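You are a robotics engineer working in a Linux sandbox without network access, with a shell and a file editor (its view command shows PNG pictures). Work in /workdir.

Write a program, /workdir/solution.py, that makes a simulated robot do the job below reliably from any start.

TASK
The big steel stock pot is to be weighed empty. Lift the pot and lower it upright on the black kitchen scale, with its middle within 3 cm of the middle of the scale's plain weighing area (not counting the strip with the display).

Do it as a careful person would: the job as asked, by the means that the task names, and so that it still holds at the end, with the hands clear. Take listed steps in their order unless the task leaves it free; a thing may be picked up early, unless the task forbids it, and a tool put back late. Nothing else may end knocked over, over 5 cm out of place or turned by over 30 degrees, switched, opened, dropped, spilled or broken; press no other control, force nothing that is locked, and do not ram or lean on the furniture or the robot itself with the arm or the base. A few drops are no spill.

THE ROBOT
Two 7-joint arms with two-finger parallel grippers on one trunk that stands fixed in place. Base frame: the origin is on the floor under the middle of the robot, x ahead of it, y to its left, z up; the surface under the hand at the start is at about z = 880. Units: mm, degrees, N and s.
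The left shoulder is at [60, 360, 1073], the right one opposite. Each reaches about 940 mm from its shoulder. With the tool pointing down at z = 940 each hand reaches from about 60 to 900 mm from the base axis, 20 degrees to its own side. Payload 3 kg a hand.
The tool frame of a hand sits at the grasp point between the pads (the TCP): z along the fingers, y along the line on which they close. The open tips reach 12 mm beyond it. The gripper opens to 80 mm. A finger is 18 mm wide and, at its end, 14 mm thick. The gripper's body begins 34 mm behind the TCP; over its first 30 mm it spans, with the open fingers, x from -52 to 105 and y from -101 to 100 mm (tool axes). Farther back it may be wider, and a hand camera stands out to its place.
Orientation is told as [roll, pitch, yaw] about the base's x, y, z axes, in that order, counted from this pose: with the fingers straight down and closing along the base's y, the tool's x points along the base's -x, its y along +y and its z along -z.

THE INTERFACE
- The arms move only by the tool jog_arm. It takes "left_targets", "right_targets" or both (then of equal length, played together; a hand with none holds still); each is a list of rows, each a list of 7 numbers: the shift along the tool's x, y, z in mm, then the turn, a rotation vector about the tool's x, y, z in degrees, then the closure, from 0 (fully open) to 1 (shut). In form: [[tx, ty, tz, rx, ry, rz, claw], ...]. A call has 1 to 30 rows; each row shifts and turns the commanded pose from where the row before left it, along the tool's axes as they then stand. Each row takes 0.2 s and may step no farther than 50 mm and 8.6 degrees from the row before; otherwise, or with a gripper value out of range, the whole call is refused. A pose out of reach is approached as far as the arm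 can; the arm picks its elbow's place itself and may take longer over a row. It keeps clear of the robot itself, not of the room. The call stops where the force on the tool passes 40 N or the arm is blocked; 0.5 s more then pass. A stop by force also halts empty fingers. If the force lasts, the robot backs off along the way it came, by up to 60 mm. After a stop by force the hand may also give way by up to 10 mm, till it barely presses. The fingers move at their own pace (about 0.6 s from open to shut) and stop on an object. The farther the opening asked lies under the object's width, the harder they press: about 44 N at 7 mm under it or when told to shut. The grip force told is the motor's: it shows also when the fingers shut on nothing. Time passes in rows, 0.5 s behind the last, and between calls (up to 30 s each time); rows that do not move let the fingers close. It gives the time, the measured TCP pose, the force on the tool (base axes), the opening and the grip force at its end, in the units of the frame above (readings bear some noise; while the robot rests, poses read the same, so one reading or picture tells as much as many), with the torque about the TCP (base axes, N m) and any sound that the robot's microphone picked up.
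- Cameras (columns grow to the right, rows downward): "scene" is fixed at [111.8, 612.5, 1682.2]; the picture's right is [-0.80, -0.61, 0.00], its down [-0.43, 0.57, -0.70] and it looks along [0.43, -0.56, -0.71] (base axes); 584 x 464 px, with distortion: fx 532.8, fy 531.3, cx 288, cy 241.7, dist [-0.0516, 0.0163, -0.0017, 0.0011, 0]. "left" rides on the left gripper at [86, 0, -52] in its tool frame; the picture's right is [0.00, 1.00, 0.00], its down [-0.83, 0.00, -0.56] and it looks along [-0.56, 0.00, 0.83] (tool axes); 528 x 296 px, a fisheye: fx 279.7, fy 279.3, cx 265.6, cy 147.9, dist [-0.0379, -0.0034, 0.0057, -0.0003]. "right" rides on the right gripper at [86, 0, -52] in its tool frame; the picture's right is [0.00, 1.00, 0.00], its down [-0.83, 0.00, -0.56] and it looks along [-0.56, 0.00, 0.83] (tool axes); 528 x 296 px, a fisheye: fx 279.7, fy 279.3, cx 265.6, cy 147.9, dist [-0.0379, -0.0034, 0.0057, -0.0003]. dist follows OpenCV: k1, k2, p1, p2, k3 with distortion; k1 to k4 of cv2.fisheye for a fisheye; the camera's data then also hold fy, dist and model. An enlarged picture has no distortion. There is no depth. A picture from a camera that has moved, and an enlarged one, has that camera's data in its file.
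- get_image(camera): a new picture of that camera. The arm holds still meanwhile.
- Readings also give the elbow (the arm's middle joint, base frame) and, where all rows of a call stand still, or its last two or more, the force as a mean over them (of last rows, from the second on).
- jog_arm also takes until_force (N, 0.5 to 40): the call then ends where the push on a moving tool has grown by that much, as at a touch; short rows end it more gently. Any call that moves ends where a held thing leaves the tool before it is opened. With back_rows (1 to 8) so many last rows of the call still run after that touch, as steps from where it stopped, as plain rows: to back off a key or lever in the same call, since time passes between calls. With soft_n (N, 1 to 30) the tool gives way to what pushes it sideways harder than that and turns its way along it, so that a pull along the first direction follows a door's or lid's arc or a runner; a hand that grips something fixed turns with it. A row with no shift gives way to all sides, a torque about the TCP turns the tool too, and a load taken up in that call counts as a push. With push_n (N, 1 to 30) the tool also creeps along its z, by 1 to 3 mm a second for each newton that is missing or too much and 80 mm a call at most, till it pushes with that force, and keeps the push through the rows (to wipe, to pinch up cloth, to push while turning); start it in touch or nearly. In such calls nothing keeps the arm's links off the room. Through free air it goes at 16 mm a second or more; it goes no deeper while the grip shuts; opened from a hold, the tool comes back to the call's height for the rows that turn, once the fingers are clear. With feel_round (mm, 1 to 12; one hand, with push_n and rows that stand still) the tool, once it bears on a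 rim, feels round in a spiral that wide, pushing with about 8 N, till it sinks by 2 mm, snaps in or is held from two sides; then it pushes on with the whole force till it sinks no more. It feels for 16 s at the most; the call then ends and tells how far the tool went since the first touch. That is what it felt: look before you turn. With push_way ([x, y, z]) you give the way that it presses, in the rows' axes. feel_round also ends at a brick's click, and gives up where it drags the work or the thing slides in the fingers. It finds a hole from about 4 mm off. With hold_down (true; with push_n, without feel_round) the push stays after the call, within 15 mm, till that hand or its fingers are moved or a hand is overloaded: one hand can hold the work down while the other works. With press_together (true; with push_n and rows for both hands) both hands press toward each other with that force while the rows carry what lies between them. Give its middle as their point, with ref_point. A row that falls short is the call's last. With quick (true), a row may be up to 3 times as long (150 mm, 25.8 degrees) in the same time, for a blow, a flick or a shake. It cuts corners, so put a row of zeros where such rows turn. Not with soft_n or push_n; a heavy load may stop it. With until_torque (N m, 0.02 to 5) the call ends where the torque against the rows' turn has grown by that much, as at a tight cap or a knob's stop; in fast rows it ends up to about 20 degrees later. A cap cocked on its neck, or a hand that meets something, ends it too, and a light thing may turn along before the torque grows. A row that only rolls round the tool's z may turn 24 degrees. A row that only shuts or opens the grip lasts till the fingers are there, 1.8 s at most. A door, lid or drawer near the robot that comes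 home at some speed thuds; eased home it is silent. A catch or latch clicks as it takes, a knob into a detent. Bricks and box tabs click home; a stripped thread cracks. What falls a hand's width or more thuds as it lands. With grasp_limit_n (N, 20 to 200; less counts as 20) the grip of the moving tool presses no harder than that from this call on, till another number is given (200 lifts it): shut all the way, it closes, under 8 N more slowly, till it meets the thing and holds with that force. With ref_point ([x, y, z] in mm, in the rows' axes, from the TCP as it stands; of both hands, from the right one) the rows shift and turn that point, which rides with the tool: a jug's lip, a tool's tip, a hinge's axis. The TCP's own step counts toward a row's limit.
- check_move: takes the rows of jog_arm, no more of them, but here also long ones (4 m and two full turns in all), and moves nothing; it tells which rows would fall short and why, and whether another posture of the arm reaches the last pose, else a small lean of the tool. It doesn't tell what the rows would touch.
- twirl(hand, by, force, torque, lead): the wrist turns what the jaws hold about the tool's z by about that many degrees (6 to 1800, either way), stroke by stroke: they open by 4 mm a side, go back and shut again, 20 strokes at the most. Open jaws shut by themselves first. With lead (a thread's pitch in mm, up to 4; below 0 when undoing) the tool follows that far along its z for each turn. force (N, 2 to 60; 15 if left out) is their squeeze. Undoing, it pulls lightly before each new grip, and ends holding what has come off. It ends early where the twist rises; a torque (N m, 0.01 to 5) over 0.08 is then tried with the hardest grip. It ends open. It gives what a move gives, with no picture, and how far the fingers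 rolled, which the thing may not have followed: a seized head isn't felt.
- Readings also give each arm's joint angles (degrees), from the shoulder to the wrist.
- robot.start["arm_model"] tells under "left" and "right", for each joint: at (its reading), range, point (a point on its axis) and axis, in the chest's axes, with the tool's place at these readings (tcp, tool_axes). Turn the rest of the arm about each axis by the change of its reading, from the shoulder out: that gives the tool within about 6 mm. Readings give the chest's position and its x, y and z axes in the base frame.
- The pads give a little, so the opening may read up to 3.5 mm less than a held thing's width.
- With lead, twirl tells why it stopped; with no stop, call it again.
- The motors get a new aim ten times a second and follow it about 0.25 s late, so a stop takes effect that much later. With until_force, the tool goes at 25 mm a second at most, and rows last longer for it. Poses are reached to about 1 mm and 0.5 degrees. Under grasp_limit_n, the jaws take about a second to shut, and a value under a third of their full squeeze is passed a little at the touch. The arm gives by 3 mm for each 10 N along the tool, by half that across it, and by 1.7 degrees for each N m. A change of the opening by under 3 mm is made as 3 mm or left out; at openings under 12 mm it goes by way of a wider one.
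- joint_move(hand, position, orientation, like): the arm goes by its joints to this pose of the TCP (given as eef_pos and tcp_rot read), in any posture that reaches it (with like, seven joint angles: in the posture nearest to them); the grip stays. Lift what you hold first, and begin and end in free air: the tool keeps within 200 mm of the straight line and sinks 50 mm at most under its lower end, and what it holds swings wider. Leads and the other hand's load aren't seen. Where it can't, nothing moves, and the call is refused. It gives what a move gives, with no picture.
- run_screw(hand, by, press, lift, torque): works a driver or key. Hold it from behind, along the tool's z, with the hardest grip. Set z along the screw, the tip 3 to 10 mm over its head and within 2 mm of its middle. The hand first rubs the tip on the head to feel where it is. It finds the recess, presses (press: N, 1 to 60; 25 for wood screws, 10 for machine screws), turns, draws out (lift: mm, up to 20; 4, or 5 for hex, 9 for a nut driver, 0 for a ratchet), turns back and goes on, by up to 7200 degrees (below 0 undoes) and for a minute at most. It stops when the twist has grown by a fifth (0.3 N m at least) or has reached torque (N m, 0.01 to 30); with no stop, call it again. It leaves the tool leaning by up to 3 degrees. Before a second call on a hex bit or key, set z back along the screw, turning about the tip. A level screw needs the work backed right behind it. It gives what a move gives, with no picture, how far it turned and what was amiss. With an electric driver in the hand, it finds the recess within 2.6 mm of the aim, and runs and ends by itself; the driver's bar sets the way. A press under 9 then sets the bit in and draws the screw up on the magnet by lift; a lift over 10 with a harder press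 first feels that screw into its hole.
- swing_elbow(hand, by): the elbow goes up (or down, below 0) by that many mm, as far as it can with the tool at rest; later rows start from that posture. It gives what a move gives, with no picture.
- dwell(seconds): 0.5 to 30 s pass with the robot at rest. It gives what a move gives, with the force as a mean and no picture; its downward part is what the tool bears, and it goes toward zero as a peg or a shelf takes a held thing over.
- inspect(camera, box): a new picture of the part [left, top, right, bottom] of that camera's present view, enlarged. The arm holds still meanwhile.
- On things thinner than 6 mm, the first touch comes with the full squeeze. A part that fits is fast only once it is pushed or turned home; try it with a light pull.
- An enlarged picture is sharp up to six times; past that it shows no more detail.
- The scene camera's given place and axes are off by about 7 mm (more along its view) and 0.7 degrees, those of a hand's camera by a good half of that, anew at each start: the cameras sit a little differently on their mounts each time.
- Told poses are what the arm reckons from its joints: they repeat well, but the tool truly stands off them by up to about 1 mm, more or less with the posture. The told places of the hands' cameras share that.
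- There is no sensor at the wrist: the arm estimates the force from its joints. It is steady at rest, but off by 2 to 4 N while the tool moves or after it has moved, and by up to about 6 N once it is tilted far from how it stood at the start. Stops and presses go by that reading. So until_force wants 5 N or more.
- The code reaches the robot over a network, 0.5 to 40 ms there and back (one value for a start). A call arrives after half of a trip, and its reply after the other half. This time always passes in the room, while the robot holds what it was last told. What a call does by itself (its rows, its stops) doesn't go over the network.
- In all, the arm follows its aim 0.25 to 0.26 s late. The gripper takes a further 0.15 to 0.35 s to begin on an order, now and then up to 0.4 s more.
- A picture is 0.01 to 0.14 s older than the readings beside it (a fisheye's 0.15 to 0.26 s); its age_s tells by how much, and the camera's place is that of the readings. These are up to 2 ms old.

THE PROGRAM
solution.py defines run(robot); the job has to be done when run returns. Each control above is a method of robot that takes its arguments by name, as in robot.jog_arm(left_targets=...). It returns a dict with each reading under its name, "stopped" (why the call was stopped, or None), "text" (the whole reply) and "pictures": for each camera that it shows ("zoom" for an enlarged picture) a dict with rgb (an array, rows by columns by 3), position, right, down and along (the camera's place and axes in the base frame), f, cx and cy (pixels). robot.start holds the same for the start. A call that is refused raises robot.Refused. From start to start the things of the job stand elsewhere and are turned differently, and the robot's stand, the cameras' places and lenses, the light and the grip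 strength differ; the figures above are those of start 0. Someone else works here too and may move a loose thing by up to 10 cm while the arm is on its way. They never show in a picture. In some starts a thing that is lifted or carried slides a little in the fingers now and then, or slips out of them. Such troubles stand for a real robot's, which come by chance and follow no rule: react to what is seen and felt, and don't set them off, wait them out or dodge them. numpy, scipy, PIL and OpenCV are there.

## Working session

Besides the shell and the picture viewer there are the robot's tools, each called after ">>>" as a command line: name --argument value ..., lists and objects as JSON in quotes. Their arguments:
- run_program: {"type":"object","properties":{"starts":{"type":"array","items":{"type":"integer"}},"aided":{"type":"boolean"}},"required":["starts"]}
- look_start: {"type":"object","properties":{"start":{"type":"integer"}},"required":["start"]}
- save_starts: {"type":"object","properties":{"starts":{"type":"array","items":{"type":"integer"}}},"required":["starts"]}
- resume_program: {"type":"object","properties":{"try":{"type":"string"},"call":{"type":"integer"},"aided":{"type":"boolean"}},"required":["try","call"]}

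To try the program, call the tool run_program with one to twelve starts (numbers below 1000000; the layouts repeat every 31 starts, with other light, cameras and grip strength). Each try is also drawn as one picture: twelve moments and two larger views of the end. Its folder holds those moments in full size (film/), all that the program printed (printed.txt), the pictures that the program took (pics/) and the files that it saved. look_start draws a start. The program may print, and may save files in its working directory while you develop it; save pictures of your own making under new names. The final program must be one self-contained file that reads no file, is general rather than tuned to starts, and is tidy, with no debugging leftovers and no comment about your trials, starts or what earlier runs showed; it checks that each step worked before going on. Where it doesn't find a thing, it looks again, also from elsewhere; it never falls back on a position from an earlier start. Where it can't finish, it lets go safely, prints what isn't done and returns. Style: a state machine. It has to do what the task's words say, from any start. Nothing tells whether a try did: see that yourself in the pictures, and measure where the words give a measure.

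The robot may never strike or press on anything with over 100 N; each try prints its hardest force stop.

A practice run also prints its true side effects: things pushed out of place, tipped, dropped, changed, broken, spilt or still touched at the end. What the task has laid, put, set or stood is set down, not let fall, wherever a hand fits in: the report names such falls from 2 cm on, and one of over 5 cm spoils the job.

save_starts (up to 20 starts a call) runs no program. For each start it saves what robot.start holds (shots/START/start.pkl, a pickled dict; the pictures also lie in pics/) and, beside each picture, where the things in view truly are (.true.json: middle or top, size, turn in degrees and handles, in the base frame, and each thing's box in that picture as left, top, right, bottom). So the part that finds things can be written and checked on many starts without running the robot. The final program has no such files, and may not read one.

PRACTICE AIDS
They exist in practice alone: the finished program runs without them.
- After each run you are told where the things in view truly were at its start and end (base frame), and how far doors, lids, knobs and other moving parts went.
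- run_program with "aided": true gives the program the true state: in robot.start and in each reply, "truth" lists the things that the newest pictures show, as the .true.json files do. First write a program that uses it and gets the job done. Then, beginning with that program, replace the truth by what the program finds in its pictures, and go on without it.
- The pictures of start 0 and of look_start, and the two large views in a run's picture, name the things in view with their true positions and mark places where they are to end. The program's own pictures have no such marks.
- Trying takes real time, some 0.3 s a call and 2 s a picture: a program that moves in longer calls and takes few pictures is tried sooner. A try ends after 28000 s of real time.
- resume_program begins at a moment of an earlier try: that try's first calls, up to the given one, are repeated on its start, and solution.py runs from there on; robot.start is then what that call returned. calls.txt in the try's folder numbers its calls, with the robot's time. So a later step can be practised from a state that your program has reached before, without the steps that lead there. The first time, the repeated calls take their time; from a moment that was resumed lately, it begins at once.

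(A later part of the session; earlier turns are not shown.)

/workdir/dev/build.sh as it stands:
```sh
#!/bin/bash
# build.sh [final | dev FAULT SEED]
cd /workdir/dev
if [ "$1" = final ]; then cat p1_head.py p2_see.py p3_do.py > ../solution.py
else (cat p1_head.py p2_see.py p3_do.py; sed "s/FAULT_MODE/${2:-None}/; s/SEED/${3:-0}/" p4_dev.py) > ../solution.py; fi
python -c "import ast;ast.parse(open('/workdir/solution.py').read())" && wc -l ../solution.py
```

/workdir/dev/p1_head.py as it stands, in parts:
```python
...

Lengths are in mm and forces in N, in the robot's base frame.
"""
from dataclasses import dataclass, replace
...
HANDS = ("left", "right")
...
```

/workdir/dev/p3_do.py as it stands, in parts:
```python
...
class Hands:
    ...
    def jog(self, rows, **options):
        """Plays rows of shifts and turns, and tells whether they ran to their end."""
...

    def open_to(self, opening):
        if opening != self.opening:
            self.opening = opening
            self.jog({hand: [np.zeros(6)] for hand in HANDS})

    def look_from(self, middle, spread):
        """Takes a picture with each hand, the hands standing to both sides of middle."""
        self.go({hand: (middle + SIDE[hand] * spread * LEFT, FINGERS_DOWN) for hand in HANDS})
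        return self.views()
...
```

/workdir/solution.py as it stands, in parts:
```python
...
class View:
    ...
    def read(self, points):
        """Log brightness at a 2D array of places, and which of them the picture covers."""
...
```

>>> run_program --starts '[37,40,41,44,45,46]' --aided true

```text
start 37: the program ran to its end; ended at 61 s after 72 calls; force stops 0; side effects: none; picture: runs/008_start37/film.png
truly, at the start (base frame, mm): stock pot middle [466.0, 251.0, 976.0], turned -90.0 degrees; kitchen scale pan top [598.0, -49.0, 898.0], turned -90.0 degrees; kitchen scale tare button middle [494.0, -104.0, 899.0], slid to -0.0 (shut 0.0, open 2.0); kitchen scale middle [580.0, -49.0, 889.0], turned -90.0 degrees; dessert spoon middle [360.0, -244.0, 887.0], turned 0.0 degrees; fork middle [300.0, -209.0, 886.0], turned 0.0 degrees; hardness meter middle [547.0, -282.0, 889.0], turned -93.0 degrees; beaker middle [750.0, -169.0, 935.0], turned -90.0 degrees; hardness meter power button middle [543.0, -363.0, 902.0], slid to -0.0 (shut 0.0, open 4.0); probe thermometer middle [627.0, -282.0, 889.0], turned -86.0 degrees; coffee cup middle [818.0, 343.0, 913.0], turned -148.0 degrees; probe thermometer power button middle [632.0, -363.0, 902.0], slid to -0.0 (shut 0.0, open 4.0)
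truly, at the end (base frame, mm): stock pot middle [605.0, -44.0, 994.0], turned -90.0 degrees; kitchen scale pan top [598.0, -49.0, 898.0], turned -90.0 degrees; kitchen scale tare button middle [494.0, -104.0, 899.0], slid to -0.0 (shut 0.0, open 2.0); dessert spoon middle [360.0, -244.0, 887.0], turned 0.0 degrees; fork middle [300.0, -209.0, 886.0], turned 0.0 degrees; kitchen scale middle [580.0, -49.0, 889.0], turned -90.0 degrees; hardness meter middle [547.0, -282.0, 889.0], turned -93.0 degrees; hardness meter power button middle [543.0, -363.0, 902.0], slid to -0.0 (shut 0.0, open 4.0); food tub middle [850.0, 60.0, 1470.0], turned -90.0 degrees; beaker middle [750.0, -169.0, 935.0], turned -90.0 degrees; probe thermometer middle [627.0, -282.0, 889.0], turned -86.0 degrees
truly, parts that move: kitchen scale tare button slides from 0 (shut) to 2 (open) mm: -0 at the start, -0 to -0 on the way, -0 at the end; hardness meter power button slides from 0 (shut) to 4 (open) mm: -0 at the start, -0 to -0 on the way, -0 at the end; probe thermometer power button slides from 0 (shut) to 4 (open) mm: -0 at the start, -0 to -0 on the way, -0 at the end; spoon drawer slides from 0 (shut) to 368 (open) mm: 0 at the start, 0 to 0 on the way, 0 at the end; fork drawer slides from 0 (shut) to 368 (open) mm: 0 at the start, 0 to 0 on the way, 0 at the end
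fake [-25.  -69.3   0. ]
The pot stands on the scale.
SU IN AP IN AP GR LI CA12 SD LE IN

start 40: the program ran to its end; ended at 51 s after 59 calls; force stops 0; side effects: none; picture: runs/008_start40/film.png
truly, at the start (base frame, mm): stock pot middle [532.0, 266.0, 976.0], turned -90.0 degrees; kitchen scale pan top [598.0, -30.0, 898.0], turned -90.0 degrees; beaker middle [750.0, -150.0, 935.0], turned -90.0 degrees; highball glass middle [780.0, -280.0, 952.0], turned -90.0 degrees; kitchen scale tare button middle [494.0, -85.0, 899.0], slid to -0.0 (shut 0.0, open 2.0); kitchen scale middle [580.0, -30.0, 889.0], turned -90.0 degrees; probe thermometer middle [627.0, -263.0, 889.0], turned -86.0 degrees; hardness meter middle [547.0, -263.0, 889.0], turned -93.0 degrees; spray bottle trigger middle [932.0, -185.0, 1105.0], turned to -0.0 degrees (shut 0.0, open 20.0); probe thermometer power button middle [632.0, -344.0, 902.0], slid to -0.0 (shut 0.0, open 4.0); hardness meter power button middle [543.0, -344.0, 902.0], slid to -0.0 (shut 0.0, open 4.0); spray bottle middle [920.0, -151.0, 1015.0], turned 110.0 degrees; dessert spoon middle [360.0, -225.0, 887.0], turned 0.0 degrees; pint glass middle [900.0, -280.0, 955.0], turned -90.0 degrees; small shallow steel pan middle [860.0, 10.0, 912.0], turned -90.0 degrees; fork middle [300.0, -190.0, 886.0], turned 0.0 degrees
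truly, at the end (base frame, mm): stock pot middle [609.0, -22.0, 994.0], turned -90.0 degrees; kitchen scale pan top [598.0, -30.0, 898.0], turned -90.0 degrees; kitchen scale tare button middle [494.0, -85.0, 899.0], slid to -0.0 (shut 0.0, open 2.0); dessert spoon middle [360.0, -225.0, 887.0], turned 0.0 degrees; fork middle [300.0, -190.0, 886.0], turned 0.0 degrees; kitchen scale middle [580.0, -30.0, 889.0], turned -90.0 degrees; hardness meter middle [547.0, -263.0, 889.0], turned -93.0 degrees; hardness meter power button middle [543.0, -344.0, 902.0], slid to -0.0 (shut 0.0, open 4.0); beaker middle [750.0, -150.0, 935.0], turned -90.0 degrees; probe thermometer middle [627.0, -263.0, 889.0], turned -86.0 degrees; probe thermometer power button middle [632.0, -344.0, 902.0], slid to -0.0 (shut 0.0, open 4.0)
truly, parts that move: kitchen scale tare button slides from 0 (shut) to 2 (open) mm: -0 at the start, -0 to -0 on the way, -0 at the end; spray bottle trigger turns from 0 (shut) to 20 (open) degrees: -0 at the start, -0 to -0 on the way, -0 at the end; probe thermometer power button slides from 0 (shut) to 4 (open) mm: -0 at the start, -0 to -0 on the way, -0 at the end; hardness meter power button slides from 0 (shut) to 4 (open) mm: -0 at the start, -0 to -0 on the way, -0 at the end; spoon drawer slides from 0 (shut) to 368 (open) mm: 0 at the start, 0 to 0 on the way, 0 at the end; fork drawer slides from 0 (shut) to 368 (open) mm: 0 at the start, 0 to 0 on the way, 0 at the end
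fake [-74.1  43.1   0. ]
The pot stands on the scale.
SU IN AP GR LI CA10 SD LE IN

start 41: the program ran to its end; ended at 51 s after 58 calls; force stops 0; side effects: none; picture: runs/008_start41/film.png
truly, at the start (base frame, mm): stock pot middle [469.0, 241.0, 976.0], turned -90.0 degrees; kitchen scale pan top [598.0, -37.0, 898.0], turned -90.0 degrees; beaker middle [750.0, -157.0, 935.0], turned -90.0 degrees; kitchen scale tare button middle [494.0, -92.0, 899.0], slid to -0.0 (shut 0.0, open 2.0); kitchen scale middle [580.0, -37.0, 889.0], turned -90.0 degrees; highball glass middle [780.0, -287.0, 952.0], turned -90.0 degrees; probe thermometer middle [627.0, -270.0, 889.0], turned -86.0 degrees; hardness meter middle [547.0, -270.0, 889.0], turned -93.0 degrees; probe thermometer power button middle [632.0, -351.0, 902.0], slid to -0.0 (shut 0.0, open 4.0); hardness meter power button middle [543.0, -351.0, 902.0], slid to -0.0 (shut 0.0, open 4.0); spray bottle trigger middle [932.0, -192.0, 1105.0], turned to -0.0 degrees (shut 0.0, open 20.0); dessert spoon middle [360.0, -232.0, 887.0], turned 0.0 degrees; spray bottle middle [920.0, -158.0, 1015.0], turned 110.0 degrees; coffee cup middle [818.0, 355.0, 913.0], turned -148.0 degrees; pint glass middle [900.0, -287.0, 955.0], turned -90.0 degrees; small shallow steel pan middle [860.0, 3.0, 912.0], turned -90.0 degrees
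truly, at the end (base frame, mm): stock pot middle [603.0, -32.0, 994.0], turned -90.0 degrees; kitchen scale pan top [598.0, -37.0, 898.0], turned -90.0 degrees; kitchen scale tare button middle [494.0, -92.0, 899.0], slid to -0.0 (shut 0.0, open 2.0); dessert spoon middle [360.0, -232.0, 887.0], turned 0.0 degrees; fork middle [300.0, -197.0, 886.0], turned 0.0 degrees; kitchen scale middle [580.0, -37.0, 889.0], turned -90.0 degrees; hardness meter middle [547.0, -270.0, 889.0], turned -93.0 degrees; hardness meter power button middle [543.0, -351.0, 902.0], slid to -0.0 (shut 0.0, open 4.0); probe thermometer middle [627.0, -270.0, 889.0], turned -86.0 degrees; beaker middle [750.0, -157.0, 935.0], turned -90.0 degrees
truly, parts that move: kitchen scale tare button slides from 0 (shut) to 2 (open) mm: -0 at the start, -0 to -0 on the way, -0 at the end; probe thermometer power button slides from 0 (shut) to 4 (open) mm: -0 at the start, -0 to -0 on the way, -0 at the end; hardness meter power button slides from 0 (shut) to 4 (open) mm: -0 at the start, -0 to -0 on the way, -0 at the end; spray bottle trigger turns from 0 (shut) to 20 (open) degrees: -0 at the start, -0 to -0 on the way, -0 at the end; spoon drawer slides from 0 (shut) to 368 (open) mm: 0 at the start, 0 to 0 on the way, 0 at the end; fork drawer slides from 0 (shut) to 368 (open) mm: 0 at the start, 0 to 0 on the way, 0 at the end
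fake [-96.8  18.4   0. ]
The pot stands on the scale.
SU IN AP GR LI CA10 SD LE IN

start 44: the program ran to its end; ended at 52 s after 59 calls; force stops 0; side effects: none; picture: runs/008_start44/film.png
truly, at the start (base frame, mm): stock pot middle [522.0, 136.0, 976.0], turned -90.0 degrees; kitchen scale pan top [598.0, -147.0, 898.0], turned -90.0 degrees; kitchen scale tare button middle [494.0, -202.0, 899.0], slid to -0.0 (shut 0.0, open 2.0); kitchen scale middle [580.0, -147.0, 889.0], turned -90.0 degrees; beaker middle [750.0, -267.0, 935.0], turned -90.0 degrees; dessert spoon middle [360.0, -342.0, 887.0], turned 0.0 degrees; coffee cup middle [818.0, 245.0, 913.0], turned -148.0 degrees; fork middle [300.0, -307.0, 886.0], turned 0.0 degrees; hardness meter middle [547.0, -380.0, 889.0], turned -93.0 degrees; hardness meter power button middle [543.0, -461.0, 902.0], slid to -0.0 (shut 0.0, open 4.0); probe thermometer middle [627.0, -380.0, 889.0], turned -86.0 degrees; highball glass middle [780.0, -397.0, 952.0], turned -90.0 degrees; probe thermometer power button middle [632.0, -461.0, 902.0], slid to -0.0 (shut 0.0, open 4.0); plate rack middle [732.0, 573.0, 930.0], turned -90.0 degrees; spray bottle trigger middle [932.0, -301.0, 1105.0], turned to -0.0 degrees (shut 0.0, open 20.0)
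truly, at the end (base frame, mm): stock pot middle [608.0, -146.0, 994.0], turned -90.0 degrees; kitchen scale pan top [598.0, -147.0, 898.0], turned -90.0 degrees; kitchen scale tare button middle [494.0, -202.0, 899.0], slid to -0.0 (shut 0.0, open 2.0); dessert spoon middle [360.0, -342.0, 887.0], turned 0.0 degrees; fork middle [300.0, -307.0, 886.0], turned 0.0 degrees; kitchen scale middle [580.0, -147.0, 889.0], turned -90.0 degrees; hardness meter middle [547.0, -380.0, 889.0], turned -93.0 degrees; hardness meter power button middle [543.0, -461.0, 902.0], slid to -0.0 (shut 0.0, open 4.0); beaker middle [750.0, -267.0, 935.0], turned -90.0 degrees; probe thermometer middle [627.0, -380.0, 889.0], turned -86.0 degrees; probe thermometer power button middle [632.0, -461.0, 902.0], slid to -0.0 (shut 0.0, open 4.0)
truly, parts that move: kitchen scale tare button slides from 0 (shut) to 2 (open) mm: -0 at the start, -0 to -0 on the way, -0 at the end; hardness meter power button slides from 0 (shut) to 4 (open) mm: -0 at the start, -0 to -0 on the way, -0 at the end; probe thermometer power button slides from 0 (shut) to 4 (open) mm: -0 at the start, -0 to -0 on the way, -0 at the end; spray bottle trigger turns from 0 (shut) to 20 (open) degrees: -0 at the start, -0 to -0 on the way, -0 at the end; spoon drawer slides from 0 (shut) to 368 (open) mm: 0 at the start, 0 to 0 on the way, 0 at the end; fork drawer slides from 0 (shut) to 368 (open) mm: 0 at the start, 0 to 0 on the way, 0 at the end
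fake [-82.6   7.4   0. ]
The pot stands on the scale.
SU IN AP GR LI CA10 SD LE IN

start 45: the program ran to its end; ended at 119 s after 128 calls; force stops 0; side effects: none; picture: runs/008_start45/film.png
truly, at the start (base frame, mm): stock pot middle [473.0, 252.0, 976.0], turned -90.0 degrees; kitchen scale pan top [598.0, -51.0, 898.0], turned -90.0 degrees; kitchen scale tare button middle [494.0, -106.0, 899.0], slid to -0.0 (shut 0.0, open 2.0); kitchen scale middle [580.0, -51.0, 889.0], turned -90.0 degrees; dessert spoon middle [360.0, -246.0, 887.0], turned 0.0 degrees; fork middle [300.0, -211.0, 886.0], turned 0.0 degrees; hardness meter middle [547.0, -284.0, 889.0], turned -93.0 degrees; hardness meter power button middle [543.0, -365.0, 902.0], slid to -0.0 (shut 0.0, open 4.0); beaker middle [750.0, -171.0, 935.0], turned -90.0 degrees; probe thermometer middle [627.0, -284.0, 889.0], turned -86.0 degrees; coffee cup middle [818.0, 342.0, 913.0], turned -148.0 degrees; probe thermometer power button middle [632.0, -365.0, 902.0], slid to -0.0 (shut 0.0, open 4.0); highball glass middle [780.0, -301.0, 952.0], turned -90.0 degrees; cutlery pot middle [925.0, 349.0, 945.0], turned -90.0 degrees; plate rack middle [732.0, 669.0, 930.0], turned -90.0 degrees; soup bowl middle [875.0, 194.0, 907.0], turned 64.0 degrees
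truly, at the end (base frame, mm): stock pot middle [603.0, -47.0, 994.0], turned -85.0 degrees; kitchen scale pan top [598.0, -51.0, 898.0], turned -90.0 degrees; kitchen scale tare button middle [494.0, -106.0, 899.0], slid to -0.0 (shut 0.0, open 2.0); dessert spoon middle [360.0, -246.0, 887.0], turned 0.0 degrees; fork middle [300.0, -211.0, 886.0], turned 0.0 degrees; kitchen scale middle [580.0, -51.0, 889.0], turned -90.0 degrees; hardness meter middle [547.0, -284.0, 889.0], turned -93.0 degrees; hardness meter power button middle [543.0, -365.0, 902.0], slid to -0.0 (shut 0.0, open 4.0); probe thermometer middle [627.0, -284.0, 889.0], turned -86.0 degrees; beaker middle [750.0, -171.0, 935.0], turned -90.0 degrees
truly, parts that move: kitchen scale tare button slides from 0 (shut) to 2 (open) mm: -0 at the start, -0 to -0 on the way, -0 at the end; hardness meter power button slides from 0 (shut) to 4 (open) mm: -0 at the start, -0 to -0 on the way, -0 at the end; probe thermometer power button slides from 0 (shut) to 4 (open) mm: -0 at the start, -0 to -0 on the way, -0 at the end; spoon drawer slides from 0 (shut) to 368 (open) mm: 0 at the start, 0 to 0 on the way, 0 at the end; fork drawer slides from 0 (shut) to 368 (open) mm: 0 at the start, 0 to 0 on the way, 0 at the end; spray bottle trigger turns from 0 (shut) to 20 (open) degrees: -0 at the start, -0 to -0 on the way, -0 at the end
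fake [-11.   49.5   0. ]
The pot stands on the scale.
SU IN AP IN AP GR LI CA9 SD LE IN SU IN AP GR LI CA SD LE IN AP GR LI CA3 SD LE IN

start 46: the program ran to its end; ended at 48 s after 55 calls; force stops 0; side effects: none; picture: runs/008_start46/film.png
truly, at the start (base frame, mm): stock pot middle [524.0, 277.0, 976.0], turned -90.0 degrees; kitchen scale pan top [598.0, 6.0, 898.0], turned -90.0 degrees; beaker middle [750.0, -114.0, 935.0], turned -90.0 degrees; kitchen scale tare button middle [494.0, -49.0, 899.0], slid to -0.0 (shut 0.0, open 2.0); kitchen scale middle [580.0, 6.0, 889.0], turned -90.0 degrees; highball glass middle [780.0, -244.0, 952.0], turned -90.0 degrees; spray bottle trigger middle [932.0, -148.0, 1105.0], turned to -0.0 degrees (shut 0.0, open 20.0); hardness meter middle [547.0, -227.0, 889.0], turned -93.0 degrees; probe thermometer middle [627.0, -227.0, 889.0], turned -86.0 degrees; probe thermometer power button middle [632.0, -308.0, 902.0], slid to -0.0 (shut 0.0, open 4.0); hardness meter power button middle [543.0, -308.0, 902.0], slid to -0.0 (shut 0.0, open 4.0); spray bottle middle [920.0, -114.0, 1015.0], turned 110.0 degrees; dessert spoon middle [360.0, -189.0, 887.0], turned 0.0 degrees; small shallow steel pan middle [860.0, 46.0, 912.0], turned -90.0 degrees; pint glass middle [900.0, -244.0, 955.0], turned -90.0 degrees; fork middle [300.0, -154.0, 886.0], turned 0.0 degrees
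truly, at the end (base frame, mm): stock pot middle [609.0, 16.0, 994.0], turned -90.0 degrees; kitchen scale pan top [598.0, 6.0, 898.0], turned -90.0 degrees; kitchen scale tare button middle [494.0, -49.0, 899.0], slid to -0.0 (shut 0.0, open 2.0); dessert spoon middle [360.0, -189.0, 887.0], turned 0.0 degrees; fork middle [300.0, -154.0, 886.0], turned 0.0 degrees; kitchen scale middle [580.0, 6.0, 889.0], turned -90.0 degrees; hardness meter middle [547.0, -227.0, 889.0], turned -93.0 degrees; hardness meter power button middle [543.0, -308.0, 902.0], slid to -0.0 (shut 0.0, open 4.0); beaker middle [750.0, -114.0, 935.0], turned -90.0 degrees; probe thermometer middle [627.0, -227.0, 889.0], turned -86.0 degrees; probe thermometer power button middle [632.0, -308.0, 902.0], slid to -0.0 (shut 0.0, open 4.0)
truly, parts that move: kitchen scale tare button slides from 0 (shut) to 2 (open) mm: -0 at the start, -0 to -0 on the way, -0 at the end; spray bottle trigger turns from 0 (shut) to 20 (open) degrees: -0 at the start, -0 to -0 on the way, -0 at the end; probe thermometer power button slides from 0 (shut) to 4 (open) mm: -0 at the start, -0 to -0 on the way, -0 at the end; hardness meter power button slides from 0 (shut) to 4 (open) mm: -0 at the start, -0 to -0 on the way, -0 at the end; spoon drawer slides from 0 (shut) to 368 (open) mm: 0 at the start, 0 to 0 on the way, 0 at the end; fork drawer slides from 0 (shut) to 368 (open) mm: 0 at the start, 0 to 0 on the way, 0 at the end
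fake [-17.9  89.3   0. ]
The pot stands on the scale.
SU IN AP GR LI CA9 SD LE IN
```

```bash
cd /workdir && python - <<'E'
p='dev/p3_do.py'; s=open(p).read()
old='''    def open_to(self, opening):
        if opening != self.opening:
            self.opening = opening
            self.jog({hand: [np.zeros(6)] for hand in HANDS})
'''
new='''    def open_to(self, opening):
        """Sets the opening of both grippers, and asks once more if a stop cuts the order short."""
        if opening != self.opening:
            self.opening = opening
            still = {hand: [np.zeros(6)] for hand in HANDS}
            if not self.jog(still):
                self.jog(still)
'''
assert old in s; s=s.replace(old,new); open(p,'w').write(s)
p='dev/p1_head.py'; s=open(p).read()
old='''Lengths are in mm and forces in N, in the robot's base frame.
'''
new='''The hand cameras find the pot by its rim and the scale by its outline and display. The states run
SURVEY, INSPECT, APPROACH, GRIP, LIFT, CARRY, SET_DOWN, LET_GO and back to INSPECT, which either finds
the job done or starts another round from wherever the pot now stands.

Lengths are in mm and forces in N, in the robot's base frame.
'''
assert old in s; s=s.replace(old,new); open(p,'w').write(s)
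E
dev/build.sh final; awk 'length>120{print FILENAME": "FNR": "length}' solution.py
python - <<'E'
import ast,re,collections
src=open('/workdir/solution.py').read(); t=ast.parse(src)
names=set()
for n in ast.walk(t):
    if isinstance(n,(ast.FunctionDef,ast.ClassDef)): names.add(n.name)
    if isinstance(n,ast.Name) and isinstance(n.ctx,ast.Store): names.add(n.id)
    if isinstance(n,ast.Attribute) and isinstance(n.ctx,ast.Store): names.add(n.attr)
    if isinstance(n,ast.alias): names.add(n.asname or n.name)
print('once only:',[n for n in names if len(re.findall(r'\b'+re.escape(n)+r'\b',src))<2])
print([l for l in src.splitlines() if re.search(r'truth|open\(|pickle|print\(|trial|debug',l)])
E
tail -5 solution.py
```

```text
710 ../solution.py
once only: ['let_go', 'survey', 'lift', 'set_down', 'inspect', 'approach']
['        print("The pot stands on the scale." if state is State.DONE else f"Not done: {self.trouble}.")']
        return State.INSPECT


def run(robot):
    Job(robot).run()
```

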